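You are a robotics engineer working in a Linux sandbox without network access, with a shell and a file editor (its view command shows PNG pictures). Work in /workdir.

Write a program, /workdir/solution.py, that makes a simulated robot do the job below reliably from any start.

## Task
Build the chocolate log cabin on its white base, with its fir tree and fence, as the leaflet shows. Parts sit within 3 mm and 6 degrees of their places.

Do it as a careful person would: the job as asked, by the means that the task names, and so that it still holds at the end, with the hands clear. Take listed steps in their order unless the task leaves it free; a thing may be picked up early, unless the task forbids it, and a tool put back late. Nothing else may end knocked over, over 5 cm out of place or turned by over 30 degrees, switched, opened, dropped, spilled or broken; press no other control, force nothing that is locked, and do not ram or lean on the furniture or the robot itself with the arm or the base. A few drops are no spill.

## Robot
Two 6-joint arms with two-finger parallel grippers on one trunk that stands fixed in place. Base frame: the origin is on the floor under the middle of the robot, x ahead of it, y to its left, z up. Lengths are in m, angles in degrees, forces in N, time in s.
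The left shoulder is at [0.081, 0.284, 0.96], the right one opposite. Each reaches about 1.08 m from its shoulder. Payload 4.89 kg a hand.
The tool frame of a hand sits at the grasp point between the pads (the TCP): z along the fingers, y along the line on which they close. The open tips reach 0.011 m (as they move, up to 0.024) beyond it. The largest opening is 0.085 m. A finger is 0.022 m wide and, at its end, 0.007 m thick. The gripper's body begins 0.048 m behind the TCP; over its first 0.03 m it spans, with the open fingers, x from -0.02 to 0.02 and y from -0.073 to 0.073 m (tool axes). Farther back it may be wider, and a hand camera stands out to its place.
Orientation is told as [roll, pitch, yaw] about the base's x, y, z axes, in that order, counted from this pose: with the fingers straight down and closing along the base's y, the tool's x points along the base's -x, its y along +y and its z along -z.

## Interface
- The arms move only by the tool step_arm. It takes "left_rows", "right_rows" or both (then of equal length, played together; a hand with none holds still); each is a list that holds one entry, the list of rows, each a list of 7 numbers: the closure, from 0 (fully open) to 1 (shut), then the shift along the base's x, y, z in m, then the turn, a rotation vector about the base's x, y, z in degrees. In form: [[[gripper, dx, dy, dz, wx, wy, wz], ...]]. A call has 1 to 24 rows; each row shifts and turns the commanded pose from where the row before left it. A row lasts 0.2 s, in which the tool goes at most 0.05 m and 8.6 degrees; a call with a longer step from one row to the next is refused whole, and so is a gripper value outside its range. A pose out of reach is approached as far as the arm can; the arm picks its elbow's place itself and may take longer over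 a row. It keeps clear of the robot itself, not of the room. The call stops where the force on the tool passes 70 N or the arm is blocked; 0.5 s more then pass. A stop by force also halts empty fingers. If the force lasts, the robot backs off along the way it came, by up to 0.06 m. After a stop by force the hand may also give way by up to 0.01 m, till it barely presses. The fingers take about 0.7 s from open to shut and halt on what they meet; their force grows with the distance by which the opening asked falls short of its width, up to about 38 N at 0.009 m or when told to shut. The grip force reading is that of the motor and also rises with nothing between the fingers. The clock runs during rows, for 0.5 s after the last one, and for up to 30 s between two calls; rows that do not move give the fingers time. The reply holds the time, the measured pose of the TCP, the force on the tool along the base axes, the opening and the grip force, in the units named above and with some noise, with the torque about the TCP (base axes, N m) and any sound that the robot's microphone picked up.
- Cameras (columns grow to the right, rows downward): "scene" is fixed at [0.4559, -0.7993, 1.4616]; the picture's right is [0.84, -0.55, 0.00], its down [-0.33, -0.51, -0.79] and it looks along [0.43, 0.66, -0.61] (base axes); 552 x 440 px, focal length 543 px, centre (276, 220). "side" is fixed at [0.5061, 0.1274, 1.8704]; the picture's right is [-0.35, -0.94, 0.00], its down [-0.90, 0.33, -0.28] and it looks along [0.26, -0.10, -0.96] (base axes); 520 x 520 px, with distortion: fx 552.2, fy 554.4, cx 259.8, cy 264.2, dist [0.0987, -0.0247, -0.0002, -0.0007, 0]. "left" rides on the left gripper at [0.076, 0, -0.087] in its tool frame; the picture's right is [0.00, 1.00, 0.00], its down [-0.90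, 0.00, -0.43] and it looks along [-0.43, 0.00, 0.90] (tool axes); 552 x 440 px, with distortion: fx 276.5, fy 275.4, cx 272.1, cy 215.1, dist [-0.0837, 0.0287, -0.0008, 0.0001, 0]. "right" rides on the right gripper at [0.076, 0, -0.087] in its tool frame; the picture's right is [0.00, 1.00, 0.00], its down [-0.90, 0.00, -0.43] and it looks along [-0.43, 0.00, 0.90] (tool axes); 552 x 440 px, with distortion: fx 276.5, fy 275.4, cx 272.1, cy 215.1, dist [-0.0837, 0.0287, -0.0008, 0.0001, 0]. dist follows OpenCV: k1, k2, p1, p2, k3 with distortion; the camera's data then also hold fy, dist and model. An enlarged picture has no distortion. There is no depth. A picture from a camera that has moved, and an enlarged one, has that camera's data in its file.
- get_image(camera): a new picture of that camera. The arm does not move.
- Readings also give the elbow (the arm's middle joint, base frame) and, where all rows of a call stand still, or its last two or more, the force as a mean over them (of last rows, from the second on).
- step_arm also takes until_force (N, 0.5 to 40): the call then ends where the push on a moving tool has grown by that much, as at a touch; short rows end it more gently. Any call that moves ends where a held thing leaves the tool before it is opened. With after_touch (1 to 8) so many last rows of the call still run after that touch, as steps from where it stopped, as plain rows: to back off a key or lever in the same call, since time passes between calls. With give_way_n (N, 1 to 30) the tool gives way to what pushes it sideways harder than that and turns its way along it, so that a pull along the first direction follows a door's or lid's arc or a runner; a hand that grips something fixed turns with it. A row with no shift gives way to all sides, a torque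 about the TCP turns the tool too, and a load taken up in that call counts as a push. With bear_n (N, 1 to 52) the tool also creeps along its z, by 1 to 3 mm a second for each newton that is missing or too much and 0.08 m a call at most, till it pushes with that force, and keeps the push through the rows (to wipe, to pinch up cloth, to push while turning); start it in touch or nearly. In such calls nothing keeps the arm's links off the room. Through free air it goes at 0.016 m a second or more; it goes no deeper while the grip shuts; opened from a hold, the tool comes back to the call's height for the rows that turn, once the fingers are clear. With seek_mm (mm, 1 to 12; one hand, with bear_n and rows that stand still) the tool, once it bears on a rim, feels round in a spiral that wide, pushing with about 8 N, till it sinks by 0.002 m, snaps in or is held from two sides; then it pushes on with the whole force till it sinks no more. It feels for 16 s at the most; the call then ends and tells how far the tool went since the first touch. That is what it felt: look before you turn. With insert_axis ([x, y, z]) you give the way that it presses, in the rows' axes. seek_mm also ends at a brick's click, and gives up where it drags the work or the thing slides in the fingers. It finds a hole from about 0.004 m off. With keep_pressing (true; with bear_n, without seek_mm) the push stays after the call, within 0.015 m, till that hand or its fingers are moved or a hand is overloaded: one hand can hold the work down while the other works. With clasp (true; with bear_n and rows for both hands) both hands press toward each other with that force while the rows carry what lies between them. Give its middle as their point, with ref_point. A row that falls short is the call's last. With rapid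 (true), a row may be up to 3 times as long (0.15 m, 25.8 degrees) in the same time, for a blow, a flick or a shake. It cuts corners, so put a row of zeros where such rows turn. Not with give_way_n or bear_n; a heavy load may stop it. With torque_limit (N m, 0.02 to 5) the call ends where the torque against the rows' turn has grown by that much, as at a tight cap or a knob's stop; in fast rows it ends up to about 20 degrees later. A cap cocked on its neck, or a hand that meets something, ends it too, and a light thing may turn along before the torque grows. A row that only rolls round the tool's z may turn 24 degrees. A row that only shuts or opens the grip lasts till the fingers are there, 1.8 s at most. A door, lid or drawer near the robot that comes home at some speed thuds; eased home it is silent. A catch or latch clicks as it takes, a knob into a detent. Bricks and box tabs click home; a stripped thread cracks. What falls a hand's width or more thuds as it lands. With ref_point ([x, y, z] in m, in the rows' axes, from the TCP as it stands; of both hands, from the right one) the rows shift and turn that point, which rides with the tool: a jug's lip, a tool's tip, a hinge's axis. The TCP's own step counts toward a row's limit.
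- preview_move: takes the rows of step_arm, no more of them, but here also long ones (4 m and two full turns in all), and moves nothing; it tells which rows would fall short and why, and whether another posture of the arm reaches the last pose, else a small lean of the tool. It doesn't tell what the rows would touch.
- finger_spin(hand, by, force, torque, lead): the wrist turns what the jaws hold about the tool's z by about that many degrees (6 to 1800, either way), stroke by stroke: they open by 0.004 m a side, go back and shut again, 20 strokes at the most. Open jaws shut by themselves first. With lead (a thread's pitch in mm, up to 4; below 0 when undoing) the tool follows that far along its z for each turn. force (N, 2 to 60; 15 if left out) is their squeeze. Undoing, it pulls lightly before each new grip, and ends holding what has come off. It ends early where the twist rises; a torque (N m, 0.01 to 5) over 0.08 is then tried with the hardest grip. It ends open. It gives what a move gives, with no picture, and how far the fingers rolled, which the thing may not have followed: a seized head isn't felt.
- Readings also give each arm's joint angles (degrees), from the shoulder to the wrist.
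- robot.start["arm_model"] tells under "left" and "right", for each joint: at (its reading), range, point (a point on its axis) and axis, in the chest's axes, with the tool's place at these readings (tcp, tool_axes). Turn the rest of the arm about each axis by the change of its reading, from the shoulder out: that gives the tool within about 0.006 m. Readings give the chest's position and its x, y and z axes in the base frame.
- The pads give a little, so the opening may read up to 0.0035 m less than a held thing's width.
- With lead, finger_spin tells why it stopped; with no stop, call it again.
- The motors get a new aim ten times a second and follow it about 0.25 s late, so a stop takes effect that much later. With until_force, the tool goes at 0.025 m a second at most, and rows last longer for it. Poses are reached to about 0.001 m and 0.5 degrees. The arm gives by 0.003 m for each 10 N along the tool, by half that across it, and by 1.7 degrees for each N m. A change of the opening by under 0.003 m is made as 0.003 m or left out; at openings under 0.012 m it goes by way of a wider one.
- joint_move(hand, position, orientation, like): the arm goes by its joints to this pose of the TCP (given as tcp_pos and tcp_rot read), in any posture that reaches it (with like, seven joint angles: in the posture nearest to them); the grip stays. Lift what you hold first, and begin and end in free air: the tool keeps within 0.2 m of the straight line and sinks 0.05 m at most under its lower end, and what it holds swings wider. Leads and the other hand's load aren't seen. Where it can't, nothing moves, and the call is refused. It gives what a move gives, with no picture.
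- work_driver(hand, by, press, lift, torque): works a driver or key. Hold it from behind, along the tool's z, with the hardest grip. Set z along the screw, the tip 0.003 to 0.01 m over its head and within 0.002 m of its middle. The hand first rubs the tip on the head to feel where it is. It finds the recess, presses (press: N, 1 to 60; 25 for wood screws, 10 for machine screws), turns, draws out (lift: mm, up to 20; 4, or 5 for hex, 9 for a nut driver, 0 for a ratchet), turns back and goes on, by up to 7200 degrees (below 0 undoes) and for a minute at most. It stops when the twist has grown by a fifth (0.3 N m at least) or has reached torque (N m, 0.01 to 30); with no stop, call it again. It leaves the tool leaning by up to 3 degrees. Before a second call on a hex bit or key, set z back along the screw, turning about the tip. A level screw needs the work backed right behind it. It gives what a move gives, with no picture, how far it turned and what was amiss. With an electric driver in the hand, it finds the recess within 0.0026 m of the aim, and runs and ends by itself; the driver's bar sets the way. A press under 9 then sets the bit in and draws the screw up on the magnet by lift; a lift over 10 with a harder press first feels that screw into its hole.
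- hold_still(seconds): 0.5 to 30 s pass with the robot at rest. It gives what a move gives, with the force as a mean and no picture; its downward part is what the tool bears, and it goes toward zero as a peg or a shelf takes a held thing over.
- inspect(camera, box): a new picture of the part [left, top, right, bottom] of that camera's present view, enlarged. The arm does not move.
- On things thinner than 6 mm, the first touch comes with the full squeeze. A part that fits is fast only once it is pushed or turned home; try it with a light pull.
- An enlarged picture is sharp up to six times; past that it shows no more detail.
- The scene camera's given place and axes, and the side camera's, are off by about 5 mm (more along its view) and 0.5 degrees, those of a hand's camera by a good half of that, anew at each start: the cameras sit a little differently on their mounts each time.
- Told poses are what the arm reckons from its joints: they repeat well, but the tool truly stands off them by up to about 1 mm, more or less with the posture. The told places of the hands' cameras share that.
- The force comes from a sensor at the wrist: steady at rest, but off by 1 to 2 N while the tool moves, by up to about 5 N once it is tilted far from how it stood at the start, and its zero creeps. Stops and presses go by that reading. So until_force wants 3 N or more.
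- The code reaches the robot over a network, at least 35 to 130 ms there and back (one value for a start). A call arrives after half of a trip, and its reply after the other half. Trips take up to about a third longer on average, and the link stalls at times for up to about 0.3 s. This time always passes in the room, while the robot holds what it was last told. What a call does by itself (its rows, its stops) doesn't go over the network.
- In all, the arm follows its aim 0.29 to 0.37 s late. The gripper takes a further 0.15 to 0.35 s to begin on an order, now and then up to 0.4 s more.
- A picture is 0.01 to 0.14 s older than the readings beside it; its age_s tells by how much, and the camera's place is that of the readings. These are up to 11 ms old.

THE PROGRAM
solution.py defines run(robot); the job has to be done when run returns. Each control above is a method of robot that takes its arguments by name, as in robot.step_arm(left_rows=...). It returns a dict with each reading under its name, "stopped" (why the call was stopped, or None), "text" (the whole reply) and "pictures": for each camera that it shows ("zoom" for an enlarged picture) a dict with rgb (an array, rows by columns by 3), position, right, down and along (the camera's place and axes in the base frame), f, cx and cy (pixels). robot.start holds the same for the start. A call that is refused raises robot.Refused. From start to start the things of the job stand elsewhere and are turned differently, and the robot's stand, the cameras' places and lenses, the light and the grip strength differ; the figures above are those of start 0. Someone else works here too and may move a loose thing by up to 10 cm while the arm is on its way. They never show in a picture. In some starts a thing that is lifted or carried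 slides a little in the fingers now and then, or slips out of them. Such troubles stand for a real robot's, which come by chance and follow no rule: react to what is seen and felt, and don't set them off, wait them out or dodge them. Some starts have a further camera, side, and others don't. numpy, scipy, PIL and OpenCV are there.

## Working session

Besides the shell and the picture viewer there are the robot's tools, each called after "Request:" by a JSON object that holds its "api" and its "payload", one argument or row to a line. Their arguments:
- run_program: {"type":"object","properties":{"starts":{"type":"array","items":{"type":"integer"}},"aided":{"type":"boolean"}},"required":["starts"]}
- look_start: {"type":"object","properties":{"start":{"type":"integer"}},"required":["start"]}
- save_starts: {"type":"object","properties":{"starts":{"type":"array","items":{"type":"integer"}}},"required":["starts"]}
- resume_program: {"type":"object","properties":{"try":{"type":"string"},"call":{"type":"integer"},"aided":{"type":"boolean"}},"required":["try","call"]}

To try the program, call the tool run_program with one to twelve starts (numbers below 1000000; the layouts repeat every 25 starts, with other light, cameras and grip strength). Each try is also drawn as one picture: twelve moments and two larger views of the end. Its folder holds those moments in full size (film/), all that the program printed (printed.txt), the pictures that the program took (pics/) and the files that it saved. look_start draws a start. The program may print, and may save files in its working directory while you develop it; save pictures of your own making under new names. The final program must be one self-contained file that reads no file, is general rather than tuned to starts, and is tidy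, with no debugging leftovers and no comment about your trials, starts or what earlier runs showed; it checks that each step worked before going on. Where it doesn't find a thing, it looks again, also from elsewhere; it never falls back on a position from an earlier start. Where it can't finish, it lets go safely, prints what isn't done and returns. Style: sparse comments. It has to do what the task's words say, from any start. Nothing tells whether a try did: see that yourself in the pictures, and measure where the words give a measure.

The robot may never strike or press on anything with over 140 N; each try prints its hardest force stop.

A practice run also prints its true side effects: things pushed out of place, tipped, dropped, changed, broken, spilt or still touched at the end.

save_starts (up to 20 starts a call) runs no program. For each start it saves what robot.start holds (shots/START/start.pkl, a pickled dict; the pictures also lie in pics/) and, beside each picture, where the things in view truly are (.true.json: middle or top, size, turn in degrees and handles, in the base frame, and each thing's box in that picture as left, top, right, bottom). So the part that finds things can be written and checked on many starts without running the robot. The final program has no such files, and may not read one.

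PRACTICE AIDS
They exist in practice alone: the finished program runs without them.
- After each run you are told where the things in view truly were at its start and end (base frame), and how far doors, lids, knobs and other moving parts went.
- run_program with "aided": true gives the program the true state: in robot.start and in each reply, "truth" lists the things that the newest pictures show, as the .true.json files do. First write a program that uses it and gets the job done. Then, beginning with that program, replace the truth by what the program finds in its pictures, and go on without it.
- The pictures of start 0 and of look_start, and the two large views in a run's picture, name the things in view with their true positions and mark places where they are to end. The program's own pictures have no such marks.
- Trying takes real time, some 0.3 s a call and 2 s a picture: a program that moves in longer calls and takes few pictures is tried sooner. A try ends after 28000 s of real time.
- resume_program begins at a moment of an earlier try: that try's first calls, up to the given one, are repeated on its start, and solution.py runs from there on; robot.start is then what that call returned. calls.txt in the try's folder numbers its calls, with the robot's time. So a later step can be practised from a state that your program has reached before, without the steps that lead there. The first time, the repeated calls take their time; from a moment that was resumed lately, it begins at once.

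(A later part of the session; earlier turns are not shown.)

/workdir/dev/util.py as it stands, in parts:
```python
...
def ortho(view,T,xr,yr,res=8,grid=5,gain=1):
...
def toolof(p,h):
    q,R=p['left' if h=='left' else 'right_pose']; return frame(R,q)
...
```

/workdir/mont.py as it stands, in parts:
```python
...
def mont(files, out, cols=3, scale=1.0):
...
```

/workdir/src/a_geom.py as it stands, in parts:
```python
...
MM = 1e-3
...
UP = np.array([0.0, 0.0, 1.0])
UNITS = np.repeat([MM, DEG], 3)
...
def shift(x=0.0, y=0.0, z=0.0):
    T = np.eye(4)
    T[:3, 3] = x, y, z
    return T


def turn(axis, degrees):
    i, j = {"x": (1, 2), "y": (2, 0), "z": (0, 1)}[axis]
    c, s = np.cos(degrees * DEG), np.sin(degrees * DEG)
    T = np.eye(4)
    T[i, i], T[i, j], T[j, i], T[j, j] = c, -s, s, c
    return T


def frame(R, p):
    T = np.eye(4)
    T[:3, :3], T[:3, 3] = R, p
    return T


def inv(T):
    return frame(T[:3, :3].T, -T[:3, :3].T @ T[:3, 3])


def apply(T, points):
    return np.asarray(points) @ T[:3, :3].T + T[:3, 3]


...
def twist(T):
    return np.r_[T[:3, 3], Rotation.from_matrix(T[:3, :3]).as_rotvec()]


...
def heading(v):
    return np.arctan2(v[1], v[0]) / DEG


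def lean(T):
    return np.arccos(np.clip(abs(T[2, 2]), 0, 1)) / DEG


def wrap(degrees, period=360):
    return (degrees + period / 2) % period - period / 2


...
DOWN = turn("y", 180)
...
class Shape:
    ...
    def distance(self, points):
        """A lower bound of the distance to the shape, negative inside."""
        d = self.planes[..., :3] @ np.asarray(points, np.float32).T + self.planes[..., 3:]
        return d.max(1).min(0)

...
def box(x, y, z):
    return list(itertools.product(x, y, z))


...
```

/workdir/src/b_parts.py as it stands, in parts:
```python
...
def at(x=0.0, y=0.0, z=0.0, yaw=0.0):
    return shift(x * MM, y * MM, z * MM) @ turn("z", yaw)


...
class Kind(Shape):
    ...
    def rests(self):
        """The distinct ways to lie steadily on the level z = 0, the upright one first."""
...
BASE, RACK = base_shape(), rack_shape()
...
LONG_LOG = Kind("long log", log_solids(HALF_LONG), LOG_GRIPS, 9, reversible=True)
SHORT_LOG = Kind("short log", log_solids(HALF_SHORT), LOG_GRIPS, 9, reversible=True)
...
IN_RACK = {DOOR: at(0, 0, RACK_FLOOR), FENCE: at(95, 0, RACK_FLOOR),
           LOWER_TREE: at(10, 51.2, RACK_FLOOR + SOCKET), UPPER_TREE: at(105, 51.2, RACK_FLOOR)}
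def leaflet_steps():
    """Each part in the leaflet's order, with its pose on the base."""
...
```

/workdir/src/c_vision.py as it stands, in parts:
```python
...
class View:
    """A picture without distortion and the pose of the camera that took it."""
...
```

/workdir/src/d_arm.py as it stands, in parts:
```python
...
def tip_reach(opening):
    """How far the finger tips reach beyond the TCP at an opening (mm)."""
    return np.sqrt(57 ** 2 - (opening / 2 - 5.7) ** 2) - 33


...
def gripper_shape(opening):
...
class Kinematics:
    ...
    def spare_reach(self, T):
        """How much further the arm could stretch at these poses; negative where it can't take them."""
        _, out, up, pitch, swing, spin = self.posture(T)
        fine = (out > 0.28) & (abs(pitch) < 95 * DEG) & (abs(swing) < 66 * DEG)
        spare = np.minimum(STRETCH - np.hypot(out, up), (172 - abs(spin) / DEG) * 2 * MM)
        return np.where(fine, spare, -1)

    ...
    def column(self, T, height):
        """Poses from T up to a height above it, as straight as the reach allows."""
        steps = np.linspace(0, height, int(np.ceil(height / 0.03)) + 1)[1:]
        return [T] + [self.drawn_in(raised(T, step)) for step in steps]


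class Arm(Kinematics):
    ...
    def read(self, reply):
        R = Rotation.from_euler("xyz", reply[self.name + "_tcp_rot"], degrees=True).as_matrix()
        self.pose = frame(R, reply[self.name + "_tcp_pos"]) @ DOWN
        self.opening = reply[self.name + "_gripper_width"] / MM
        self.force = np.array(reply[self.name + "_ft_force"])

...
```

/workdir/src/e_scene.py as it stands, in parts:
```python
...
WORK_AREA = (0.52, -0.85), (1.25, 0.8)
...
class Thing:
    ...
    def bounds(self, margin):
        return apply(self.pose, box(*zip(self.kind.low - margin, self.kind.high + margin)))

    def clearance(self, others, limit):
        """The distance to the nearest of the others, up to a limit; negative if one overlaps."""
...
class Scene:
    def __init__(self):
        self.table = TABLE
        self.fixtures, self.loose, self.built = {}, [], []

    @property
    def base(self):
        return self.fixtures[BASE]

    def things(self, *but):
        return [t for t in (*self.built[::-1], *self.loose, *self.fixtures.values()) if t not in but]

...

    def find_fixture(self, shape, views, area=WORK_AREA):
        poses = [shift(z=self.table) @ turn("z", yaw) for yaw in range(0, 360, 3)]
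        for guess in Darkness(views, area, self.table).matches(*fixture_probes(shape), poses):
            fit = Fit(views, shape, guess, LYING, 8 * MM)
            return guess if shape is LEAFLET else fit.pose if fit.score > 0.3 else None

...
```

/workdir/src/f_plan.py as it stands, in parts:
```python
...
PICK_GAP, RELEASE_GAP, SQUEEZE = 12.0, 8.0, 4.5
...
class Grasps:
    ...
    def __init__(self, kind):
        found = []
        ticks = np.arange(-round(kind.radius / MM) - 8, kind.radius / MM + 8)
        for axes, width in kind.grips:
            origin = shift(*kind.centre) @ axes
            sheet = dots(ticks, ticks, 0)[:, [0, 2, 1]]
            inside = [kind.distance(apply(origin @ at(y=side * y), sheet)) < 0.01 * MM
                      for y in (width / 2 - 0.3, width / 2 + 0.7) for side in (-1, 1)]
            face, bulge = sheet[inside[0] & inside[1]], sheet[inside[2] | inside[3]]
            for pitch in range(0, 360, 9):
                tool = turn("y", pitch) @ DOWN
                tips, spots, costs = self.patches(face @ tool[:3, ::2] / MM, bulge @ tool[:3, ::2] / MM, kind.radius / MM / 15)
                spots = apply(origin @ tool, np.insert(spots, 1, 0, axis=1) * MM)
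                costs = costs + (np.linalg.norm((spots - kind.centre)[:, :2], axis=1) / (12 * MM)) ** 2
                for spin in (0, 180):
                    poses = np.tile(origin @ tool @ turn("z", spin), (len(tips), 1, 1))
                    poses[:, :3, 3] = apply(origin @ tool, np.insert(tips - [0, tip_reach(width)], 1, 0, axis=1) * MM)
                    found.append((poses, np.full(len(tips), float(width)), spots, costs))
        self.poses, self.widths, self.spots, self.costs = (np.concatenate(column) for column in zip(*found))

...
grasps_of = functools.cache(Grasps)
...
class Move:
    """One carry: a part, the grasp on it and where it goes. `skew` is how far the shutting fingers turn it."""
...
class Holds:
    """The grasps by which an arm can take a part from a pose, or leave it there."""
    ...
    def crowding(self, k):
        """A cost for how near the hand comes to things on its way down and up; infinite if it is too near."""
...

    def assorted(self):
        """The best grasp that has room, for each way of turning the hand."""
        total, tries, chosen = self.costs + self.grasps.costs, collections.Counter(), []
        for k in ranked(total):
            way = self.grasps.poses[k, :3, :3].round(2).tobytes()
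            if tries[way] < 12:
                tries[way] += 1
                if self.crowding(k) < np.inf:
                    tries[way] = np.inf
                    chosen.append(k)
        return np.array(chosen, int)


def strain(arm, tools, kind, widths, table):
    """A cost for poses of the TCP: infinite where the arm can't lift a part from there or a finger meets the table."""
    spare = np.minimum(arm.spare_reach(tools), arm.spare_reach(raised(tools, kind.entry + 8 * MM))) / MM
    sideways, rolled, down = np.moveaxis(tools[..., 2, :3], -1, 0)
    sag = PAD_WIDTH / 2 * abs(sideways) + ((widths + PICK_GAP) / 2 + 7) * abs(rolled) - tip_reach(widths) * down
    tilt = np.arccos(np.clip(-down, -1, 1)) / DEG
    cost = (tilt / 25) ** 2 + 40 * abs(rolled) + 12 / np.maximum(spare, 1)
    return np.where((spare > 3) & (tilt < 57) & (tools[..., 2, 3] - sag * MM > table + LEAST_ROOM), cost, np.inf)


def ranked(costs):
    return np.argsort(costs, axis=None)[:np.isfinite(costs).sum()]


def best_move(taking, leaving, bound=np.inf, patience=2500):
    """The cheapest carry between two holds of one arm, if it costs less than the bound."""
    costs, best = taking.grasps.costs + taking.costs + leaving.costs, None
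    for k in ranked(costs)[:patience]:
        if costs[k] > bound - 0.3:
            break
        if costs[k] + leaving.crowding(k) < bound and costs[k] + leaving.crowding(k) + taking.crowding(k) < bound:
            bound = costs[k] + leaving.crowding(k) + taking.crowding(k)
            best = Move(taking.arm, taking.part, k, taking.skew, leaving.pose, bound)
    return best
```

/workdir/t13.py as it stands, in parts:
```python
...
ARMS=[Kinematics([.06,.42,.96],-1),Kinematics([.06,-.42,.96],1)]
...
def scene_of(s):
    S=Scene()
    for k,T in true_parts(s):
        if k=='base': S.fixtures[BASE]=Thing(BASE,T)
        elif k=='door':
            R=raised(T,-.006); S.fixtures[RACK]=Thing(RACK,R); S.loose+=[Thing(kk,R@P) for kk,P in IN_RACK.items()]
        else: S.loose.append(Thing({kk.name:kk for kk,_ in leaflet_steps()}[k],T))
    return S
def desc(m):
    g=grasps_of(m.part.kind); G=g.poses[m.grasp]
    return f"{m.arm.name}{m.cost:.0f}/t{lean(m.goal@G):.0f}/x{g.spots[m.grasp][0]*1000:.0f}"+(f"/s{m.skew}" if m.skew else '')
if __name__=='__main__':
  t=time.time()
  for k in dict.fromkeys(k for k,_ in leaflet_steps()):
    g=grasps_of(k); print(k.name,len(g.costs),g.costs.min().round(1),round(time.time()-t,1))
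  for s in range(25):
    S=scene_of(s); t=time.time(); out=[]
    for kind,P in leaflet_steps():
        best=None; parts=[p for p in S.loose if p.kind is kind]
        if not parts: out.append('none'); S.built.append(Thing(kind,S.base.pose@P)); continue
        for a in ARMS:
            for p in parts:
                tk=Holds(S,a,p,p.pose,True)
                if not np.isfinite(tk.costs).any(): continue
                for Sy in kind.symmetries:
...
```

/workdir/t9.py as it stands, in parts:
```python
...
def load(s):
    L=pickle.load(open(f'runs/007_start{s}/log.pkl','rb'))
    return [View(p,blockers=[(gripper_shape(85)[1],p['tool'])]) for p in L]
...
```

```bash
cd /workdir && python3 - <<'E'
p='src/f_plan.py'; s=open(p).read()
a=s.index('    def assorted'); b=s.index('def strain')
s=s[:a]+'''    def sifted(self, costs):
        """The grasps by rising cost, less those that plainly put a finger into something."""
        order, middle = ranked(costs), apply(self.pose, self.part.kind.middle)
        near = [t for t in self.scene.things(self.part) if np.linalg.norm(t.middle - middle) < t.kind.radius + 0.08]
        for first in range(0, len(order), 500):
            which = order[first:first + 500]
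            tools = self.tools(which)
            points = np.array([finger_points(width) for width in self.grasps.widths[which]])
            for kind, pose in near:
                local = inv(pose) @ tools
                local = points @ local[:, :3, :3].transpose(0, 2, 1) + local[:, None, :3, 3]
                hits = ((local > kind.low - MM) & (local < kind.high + MM)).all(2)
                hits[hits] = kind.distance(local[hits]) < MM
                which, tools, points = (column[~hits.any(1)] for column in (which, tools, points))
            yield from which

    def assorted(self):
        """The best grasp that has room for each way of turning the hand, and their costs."""
        costs, chosen = self.costs + self.grasps.costs, []
        for way in np.unique(self.grasps.ways[costs < np.inf]):
            tried = itertools.islice(self.sifted(np.where(self.grasps.ways == way, costs, np.inf)), 40)
            chosen += itertools.islice((k for k in tried if self.crowding(k) < np.inf), 1)
        return [(costs[k] + self.crowding(k), k) for k in chosen]


@functools.cache
def finger_points(width):
    a, t = width / 2 + RELEASE_GAP / 2, tip_reach(width)
    half = (box((-11, -4, 4, 11), [width / 2], [t]) + box((-11, 11), [a + 7], (t, t - 12, t - 24))
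            + box((-14, 0, 14), [a + 31], [t - 44]) + box((-14, 14), [a + 7], [t - 38]))
    return np.vstack([half, np.multiply(half, [1, -1, 1])]) * MM


'''+s[b:]
s=s.replace('''spots, costs))
        self.poses, self.widths, self.spots, self.costs = (np.concatenate(column) for column in zip(*found))''','''spots, costs, np.full(len(tips), len(found))))
        self.poses, self.widths, self.spots, self.costs, self.ways = map(np.concatenate, zip(*found))''')
a=s.index('def ranked')
s=s[:a]+'''def ranked(costs):
    finite = np.flatnonzero(costs < np.inf)
    return finite[np.argsort(costs[finite])]


def best_move(takes, leaves):
    """The cheapest carry from one of the first holds to one of the second, or None."""
    best, bound = None, np.inf
    pairs = [(t.grasps.costs + t.costs + l.costs, t, l) for t in takes for l in leaves if t.arm is l.arm]
    for costs, take, leave in sorted(pairs, key=lambda pair: pair[0].min()):
        for k in itertools.islice(leave.sifted(np.where(costs < bound, costs, np.inf)), 600):
            if costs[k] > bound - 0.3:
                break
            cost = costs[k] + leave.crowding(k)
            if cost < bound and cost + take.crowding(k) < bound:
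                bound = cost + take.crowding(k)
                best = Move(take.arm, take.part, k, take.skew, leave.pose, bound)
    return best


def resting_poses(scene, kind, rests):
    """Poses in which a part could wait on a bare stretch of the table or in the rack, with costs."""
    spots = np.array(box(*(np.arange(*ends, 0.025) for ends in zip(*WORK_AREA)), [scene.table]))
    room = np.min([k.distance(apply(inv(T), spots + 5 * MM * UP)) for k, T in scene.things()], axis=0)
    keep = (room > 0.028) & (scene.inland(spots) > 0.02)
    turns = [turn("z", yaw) @ rest for rest in rests for yaw in range(0, 360, 20)]
    poses = [shift(*spot) @ T for spot in spots[keep] for T in turns]
    costs = np.add.outer(0.25 / np.minimum(room[keep], 0.09), [lean(T) / 8 for T in turns]).ravel()
    if kind in IN_RACK and RACK in scene.fixtures:
        poses += [scene.fixtures[RACK].pose @ IN_RACK[kind] @ S for S in kind.symmetries]
        costs = np.r_[costs + 20, np.zeros(len(kind.symmetries))]
    return np.array(poses), costs


def best_detour(scene, firsts, seconds):
    """The carry by one of the first grasps to the resting place that best suits one of the second ones.

    Both are lists of (cost, holds, grasp).
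    """
    part = firsts[0][1].part
    kind, grasps = part.kind, grasps_of(part.kind)
    poses, costs = resting_poses(scene, kind, kind.rests if lean(part.pose) > 10 else kind.rests[:1])
    legs = [np.array([cost + strain(holds.arm, poses @ grasps.poses[k], kind, grasps.widths[k], scene.table)
                      for cost, holds, k in options]) for options in (firsts, seconds)]
    costs = costs + legs[0].min(0) / 2 + legs[1].min(0)
    for n in ranked(costs)[:3000]:
        waiting = Thing(kind, poses[n])
        upright_in_rack = kind in IN_RACK and n >= len(poses) - len(kind.symmetries)
        if not upright_in_rack and (scene.inland(waiting.bounds(0)).min() < 0
                                    or waiting.clearance(scene.things(part), 0.02) < 0.018):
            continue
        (_, take, k), (_, leave, j) = firsts[legs[0][:, n].argmin()], seconds[legs[1][:, n].argmin()]
        if (Holds(scene, take.arm, part, poses[n], False, among=[k]).crowding(k)
                + Holds(scene, leave.arm, part, poses[n], True, among=[j]).crowding(j) < np.inf):
            return Move(take.arm, part, k, take.skew, poses[n], costs[n], final=False)
    return None


def options(holds, count):
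    return sorted(((cost, h, k) for h in holds for cost, k in h.assorted()), key=lambda option: option[0])[:count]


def plan(scene, arms, parts, place):
    """The next carry that brings one of the parts toward the place, or None."""
    kind = parts[0].kind
    leaves = [Holds(scene, arm, parts[0], place @ S, False) for arm in arms for S in kind.symmetries]
    takes = [Holds(scene, arm, part, part.pose, True) for arm in arms for part in parts]
    direct = best_move(takes, leaves)
    if direct and direct.cost < grasps_of(kind).costs.min() + DETOUR_COST:
        return direct
    seconds = options(leaves, 30)
    if not seconds or direct and direct.cost < seconds[0][0] + DETOUR_COST:
        return direct
    if kind not in IN_RACK:
        takes += [Holds(scene, t.arm, t.part, t.pose, True, skew) for t in takes for skew in SKEWS]
    firsts = options(sorted(takes, key=lambda t: (t.costs + t.grasps.costs).min())[:6], 30)
    for part in dict.fromkeys(take.part for _, take, _ in firsts):
        detour = best_detour(scene, [first for first in firsts if first[1].part is part], seconds)
        if detour:
            return detour
    return direct


'''
s=s.replace('''4 * MM

''','''4 * MM
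DETOUR_COST, SKEWS = 13, (-45, -33, -22, -11, 11, 22, 33, 45)

''',1)
open(p,'w').write(s)
p='src/e_scene.py'; s=open(p).read()
s=s.replace('''{}, [], []
''','''{}, [], []
        self.ground = np.zeros((0, 2))
''')
s=s.replace('''    def find_fixture''','''    def note_ground(self):
        """Whatever lies between things that stand on the table is table, too."""
        corners = np.vstack([self.ground] + [apply(T, kind.corners)[:, :2] for kind, T in self.things()])
        self.ground = corners[ConvexHull(corners).vertices]

    def inland(self, points):
        borders = ConvexHull(self.ground).equations
        return -(points[:, :2] @ borders[:, :2].T + borders[:, 2]).max(1)

    def find_fixture''')
open(p,'w').write(s)
E
python3 - <<'E'
s=open('/workdir/t13.py').read()
s=s[:s.index("if __name__")]+'''if __name__=='__main__':
  for s in map(int,sys.argv[1:]):
    S=scene_of(s); S.note_ground(); t=time.time(); out=[]
    for kind,P in leaflet_steps():
        parts=[p for p in S.loose if p.kind is kind]
        for _ in range(4):
            m=plan(S,ARMS,parts,S.base.pose@P)
            if m and not m.final: out.append(f'[{kind.name[:5]} {desc(m)} ->{m.goal[0,3]:.2f},{m.goal[1,3]:.2f}]'); m.part.pose=m.goal; continue
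            break
        if not m or m.cost>14 or _: out.append(kind.name[:5]+':'+(desc(m) if m else 'FAIL'))
        S.loose.remove(m.part if m else parts[0]); S.built.append(Thing(kind,S.base.pose@P))
    print(s,*out,round(time.time()-t),'s',flush=True)
'''
open('/workdir/t13.py','w').write(s)
E
export OMP_NUM_THREADS=1 OPENBLAS_NUM_THREADS=1; (timeout 570 python3 t13.py $(seq 0 2 24) > tmp/p0.txt 2>&1 &  timeout 570 python3 t13.py $(seq 1 2 24) > tmp/p1.txt 2>&1; wait); cat tmp/p0.txt tmp/p1.txt | sort -n
```

```text
0 short:FAIL long :R23/t36/x22 [gable L15/t0/x-0 ->0.67,0.08] gable:R7/t9/x-2 door:R32/t9/x-0 [upper R22/t0/x-0 ->0.92,-0.42] [upper R22/t0/x-0 ->0.92,-0.42] [upper R22/t0/x-0 ->0.92,-0.42] [upper R22/t0/x-0 ->0.92,-0.42] upper:R22/t0/x-0 37 s
1 door:R18/t18/x-0 lower:FAIL upper:FAIL 10 s
2 short:L41/t45/x-45 long :R16/t27/x-13 long :FAIL door:R18/t18/x-0 upper:FAIL 22 s
3 long :L19/t36/x6 long :L46/t54/x32 door:R18/t18/x-0 upper:FAIL 19 s
4 long :L14/t18/x-10 long :L19/t36/x6 door:R18/t18/x-0 upper:R19/t9/x-11 6 s
5 [gable L19/t36/x2/s11 ->0.67,0.20] gable:R6/t0/x-0 door:R18/t18/x-0 upper:R21/t0/x11 14 s
6 long :L15/t27/x-13 long :R26/t45/x27 door:R18/t18/x-0 upper:R20/t0/x11 12 s
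7 long :L14/t27/x-7 long :L16/t27/x-13 door:R18/t18/x-0 [upper R22/t0/x-0 ->0.93,-0.39] [upper R22/t0/x-0 ->0.93,-0.39] [upper R22/t0/x-0 ->0.93,-0.39] [upper R22/t0/x-0 ->0.93,-0.39] upper:R22/t0/x-0 14 s
8 long :R19/t36/x6 [gable L22/t36/x2/s-22 ->0.67,-0.10] gable:R6/t0/x-0 door:R18/t18/x-0 upper:FAIL 13 s
9 short:R16/t27/x-11 short:FAIL door:FAIL [upper R22/t0/x-0 ->0.91,-0.32] [upper R22/t0/x-0 ->0.91,-0.32] [upper R22/t0/x-0 ->0.91,-0.32] [upper R22/t0/x-0 ->0.91,-0.32] upper:R22/t0/x-0 25 s
10 long :L28/t54/x-26 [gable L23/t45/x-3/s22 ->0.67,0.18] gable:R6/t0/x-0 door:R18/t18/x-0 upper:R19/t9/x-11 19 s
11 long :L18/t36/x6 door:R19/t18/x-0 [upper R21/t0/x-0 ->0.91,-0.47] [upper R21/t0/x-0 ->0.91,-0.47] [upper R21/t0/x-0 ->0.91,-0.47] [upper R21/t0/x-0 ->0.91,-0.47] upper:R21/t0/x-0 18 s
12 [gable L22/t45/x-1/s-22 ->0.70,0.38] gable:L6/t0/x-0 door:R18/t18/x-0 [upper R23/t9/x-2 ->0.96,-0.37] [upper R23/t9/x-2 ->0.96,-0.37] [upper R23/t9/x-2 ->0.96,-0.37] [upper R23/t9/x-2 ->0.96,-0.37] upper:R23/t9/x-2 18 s
13 long :L15/t27/x-13 door:R19/t18/x-0 [upper R22/t0/x-0 ->0.92,-0.45] [upper R22/t0/x-0 ->0.92,-0.45] [upper R22/t0/x-0 ->0.92,-0.45] [upper R22/t0/x-0 ->0.92,-0.45] upper:R22/t0/x-0 18 s
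14 long :L15/t27/x-13 long :FAIL [gable L21/t36/x-2/s22 ->0.70,0.25] gable:L6/t0/x-0 door:R18/t18/x-0 upper:FAIL 18 s
15 short:R38/t45/x-45 short:FAIL door:R18/t18/x-0 [upper R44/t0/x-0 ->0.67,0.03] upper:L19/t27/x13 25 s
16 long :R19/t36/x-6 door:R18/t18/x-0 upper:FAIL 6 s
17 short:L20/t36/x10 long :FAIL gable:L15/t45/x-2 door:R18/t18/x-0 lower:FAIL upper:FAIL 20 s
18 long :L18/t36/x-6 long :FAIL [gable R21/t36/x8/s-11 ->0.70,0.13] gable:R6/t0/x-0 door:R18/t18/x-0 upper:R21/t0/x11 20 s
19 [gable L18/t36/x2/s11 ->0.67,0.13] gable:R6/t0/x-0 door:R18/t18/x-0 [upper R21/t0/x-0 ->0.89,-0.31] [upper R21/t0/x-0 ->0.89,-0.31] [upper R21/t0/x-0 ->0.89,-0.31] [upper R21/t0/x-0 ->0.89,-0.31] upper:R21/t0/x-0 22 s
20 long :L15/t27/x-2 door:R18/t18/x-0 upper:FAIL 18 s
21 short:FAIL [gable L18/t36/x2/s11 ->0.67,0.10] gable:R6/t0/x-0 door:R18/t18/x-0 upper:FAIL 18 s
22 long :R15/t27/x7 long :FAIL door:R18/t18/x-0 [upper R22/t0/x-0 ->0.92,-0.41] [upper R22/t0/x-0 ->0.92,-0.41] [upper R22/t0/x-0 ->0.92,-0.41] [upper R22/t0/x-0 ->0.92,-0.41] upper:R22/t0/x-0 25 s
23 long :L21/t45/x-2 [gable L27/t54/x-4/s33 ->0.67,0.00] gable:R6/t0/x-0 door:R18/t18/x-0 upper:R19/t27/x-13 16 s
24 long :L15/t27/x-7 door:R18/t18/x-0 [upper R36/t0/x-0 ->0.89,-0.37] [upper R36/t0/x-0 ->0.89,-0.37] [upper R36/t0/x-0 ->0.89,-0.37] [upper R36/t0/x-0 ->0.89,-0.37] upper:R36/t0/x-0 13 s
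```

```bash
cd /workdir && cat > t14.py <<'E'
from t13 import *
for s in (0,2,9,14,15,17,18,21,22):
    S=scene_of(s); S.note_ground()
    for p in list(S.loose):
        if p.kind not in (LONG_LOG,SHORT_LOG): continue
        d=[np.linalg.norm((p.middle-a.shoulder)[:2]) for a in ARMS]
        if min(d)<.975: continue
        S2=scene_of(s); S2.loose=[p]+[q for q in S.loose if q.kind not in (LONG_LOG,SHORT_LOG)]
        H=[Holds(S2,a,p,p.pose,True,sk) for a in ARMS for sk in (0,)+SKEWS]
        o=options(H,3)
        print(s,p.kind.name,np.round(d,3),[round(wrap(heading(p.pose[:,0])-heading(p.middle-a.shoulder),180)) for a in ARMS],[(h.arm.name,h.skew,int((h.costs+h.grasps.costs).min())) for h in H if (h.costs<np.inf).any()],[(h.arm.name,h.skew,int(c),round(lean(h.tools(k)))) for c,h,k in o])
E
time python3 t14.py | sed 's/np.float..//g; s/array//g'
cat > t15.py <<'E'
from dev.util import *
L=pickle.load(open('runs/005_start7/log.pkl','rb'))
print([(i,p['cam'],p['tag']) for i,p in enumerate(L)]); print(pickle.load(open('tmp/x7.pkl','rb')))
E
python3 t15.py
```

```text
2 short log [1.03 1.29] [52, 12] [('L', 0, 34), ('L', -45, 36), ('L', -33, 31), ('L', -22, 26), ('L', -11, 23)] [('L', -11, 23, 45), ('L', -11, 23, 45), ('L', -22, 26, 36)]
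9 long log [1.   1.17] [9, -35] [('L', 0, 12), ('L', -45, 36), ('L', -33, 29), ('L', -22, 23), ('L', -11, 18), ('L', 11, 18), ('L', 22, 24), ('L', 33, 30), ('L', 45, 39)] [('L', 0, 12, 18), ('L', 0, 12, 27), ('L', 0, 14, 36)]
14 long log [1.03 1.21] [2, -41] [('L', 0, 13), ('L', -45, 39), ('L', -33, 31), ('L', -22, 25), ('L', -11, 19), ('L', 11, 19), ('L', 22, 26), ('L', 33, 32), ('L', 45, 42)] [('L', 0, 13, 27), ('L', 0, 14, 36), ('L', 0, 15, 45)]
15 short log [0.98 1.07] [86, 37] [('L', -45, 35), ('L', -33, 30), ('L', -22, 31), ('L', 33, 32), ('L', 45, 35), ('R', 0, 24), ('R', -45, 40), ('R', -33, 33), ('R', -22, 28), ('R', -11, 25)] [('R', 0, 25, 54), ('R', -11, 26, 45), ('R', 0, 27, 45)]
17 long log [0.99 1.12] [68, 21] [('L', -45, 35), ('L', -33, 29), ('L', -22, 25), ('L', -11, 22), ('L', 45, 44), ('R', 0, 49), ('R', -33, 57), ('R', -22, 49), ('R', -11, 44)] [('L', -11, 22, 45), ('L', -11, 22, 45), ('L', -11, 23, 36)]
18 long log [1.04 1.23] [80, 38] [] []
22 long log [1.02 1.12] [-79, 55] [('L', 33, 33), ('L', 45, 37)] [('L', 33, 33, 45), ('L', 33, 33, 45), ('L', 33, 34, 54)]
[(0, 'left', 'base'), (1, 'left', 'base'), (2, 'left', 'base'), (3, 'left', 'base'), (4, 'left', 'base'), (5, 'left', 'base'), (6, 'right', 'base'), (7, 'right', 'base'), (8, 'right', 'base'), (9, 'right', 'base'), (10, 'right', 'base'), (11, 'right', 'base'), (12, 'left', 'fing'), (13, 'left', 'fing'), (14, 'left', 'fing'), (15, 'left', 'fing'), (16, 'right', 'fing'), (17, 'right', 'fing'), (18, 'right', 'fing'), (19, 'right', 'fing'), (20, 'left', 'grip0'), (21, 'left', 'grip0.5'), (22, 'left', 'grip0.79'), (23, 'left', 'grip0.905'), (24, 'left', 'gripside'), (25, 'right', 'door_own'), (26, 'left', 'door'), (27, 'left', 'door'), (28, 'right', 'fence_own'), (29, 'left', 'fence'), (30, 'left',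 'fence'), (31, 'right', 'treeA_own'), (32, 'left', 'treeA'), (33, 'left', 'treeA'), (34, 'right', 'treeB_own'), (35, 'left', 'treeB'), (36, 'left', 'treeB'), (37, 'right', 'roof_own'), (38, 'left', 'roof'), (39, 'left', 'roof'), (40, 'left', 'roof'), (41, 'right', 'chim_own'), (42, 'left', 'chim'), (43, 'left', 'chim'), (44, 'left', 'long_own'), (45, 'right', 'long'), (46, 'right', 'long'), (47, 'right', 'long'), (48, 'left', 'short_own'), (49, 'right', 'short'), (50, 'right', 'short'), (51, 'left', 'gable_own'), (52, 'right', 'gable'), (53, 'right', 'gable'), (54, 'right', 'gable')]
{'left': array([[ 1.  , -0.01, -0.  , -0.  ],
       [ 0.01,  1.  , -0.  ,  0.  ],
       [ 0.  ,  0.  ,  1.  , -0.  ],
       [ 0.  ,  0.  ,  0.  ,  1.  ]]), 'right': array([[ 1., -0., -0.,  0.],
       [ 0.,  1., -0.,  0.],
       [ 0.,  0.,  1.,  0.],
       [ 0.,  0.,  0.,  1.]])}
real	0m6.488s
user	0m7.352s
sys	0m0.177s
```

```bash
cd /workdir && cat > t14.py <<'E'
from t13 import *
S=scene_of(18); a=ARMS[0]
p=max((p for p in S.loose if p.kind is LONG_LOG),key=lambda p:np.linalg.norm((p.middle-a.shoulder)[:2])); print(twist(p.pose)/UNITS)
for sk in (-65,-55,-50,-45,45,55,65):
  for x in (-55,0,55):
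    print(sk,x,[round(1000*max(a.spare_reach(p.pose@at(x,0,0,sk)@turn('y',sg*t)@DOWN@turn('z',sp)@shift(z=-.022)) for sg in(-1,1) for sp in (0,180))) for t in (27,36,45,54,63)],end='   ')
  print()
L=pickle.load(open('runs/005_start7/log.pkl','rb')); X=pickle.load(open('tmp/x7.pkl','rb'))
ims=[]
for i,o in ((20,85),(22,18),(23,8),(24,8)):
    v=View(L[i],X['left']); T=toolof(L[i],'right')
    F=T@frame(np.array([[0,0,-1.],[1,0,0],[0,-1,0]]),[0,0,0]) if i<24 else T@frame(np.array([[1,0,0.],[0,0,1],[0,-1,0]]),[0,0,0])
    im=ortho(v,F,(-110,110),(-30,130),4,10,1.8)
    for sol in gripper_shape(o)[0].solids:
        e=apply(inv(F),v.eye); q=apply(inv(F)@T,sol); q=e+(q-e)*e[2]/(e[2]-q[:,2:]); q=q[:,:2]*1000
        cv2.polylines(im,[cv2.convexHull(np.c_[(q[:,0]+110)*4,(130-q[:,1])*4].astype(np.int32))],True,(0,255,0))
    ims.append(im)
mont(ims,'tmp/a.png',2)
E
time python3 t14.py | sed 's/np.float..//g; s/array//g'
```

```text
[1091.   250.   748.9    0.     0.    71. ]
-65 -55 [-9, 15, 31, 38, 35]   -65 0 [-15, 9, 26, 33, 32]   -65 55 [-24, 1, 17, 26, 24]   
-55 -55 [-17, 4, 18, 23, 19]   -55 0 [-22, 0, 14, 20, 17]   -55 55 [-31, -8, 8, 14, 11]   
-50 -55 [-23, -2, 10, 14, 8]   -50 0 [-27, -6, 7, 12, 7]   -50 55 [-35, -13, 1, 6, 2]   
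-45 -55 [-28, -10, 1, 4, -3]   -45 0 [-33, -13, -1, 2, -4]   -45 55 [-40, -20, -7, -2, -8]   
45 -55 [-44, -27, -15, -9, -11]   45 0 [-57, -41, -30, -24, -25]   45 55 [-73, -58, -48, -42, -42]   
55 -55 [-30, -9, 5, 11, 7]   55 0 [-41, -22, -8, -2, -6]   55 55 [-56, -38, -25, -19, -22]   
65 -55 [-18, 5, 21, 28, 24]   65 0 [-29, -7, 9, 15, 11]   65 55 [-43, -21, -7, 0, -4]   
real	0m1.100s
user	0m1.245s
sys	0m0.194s
```

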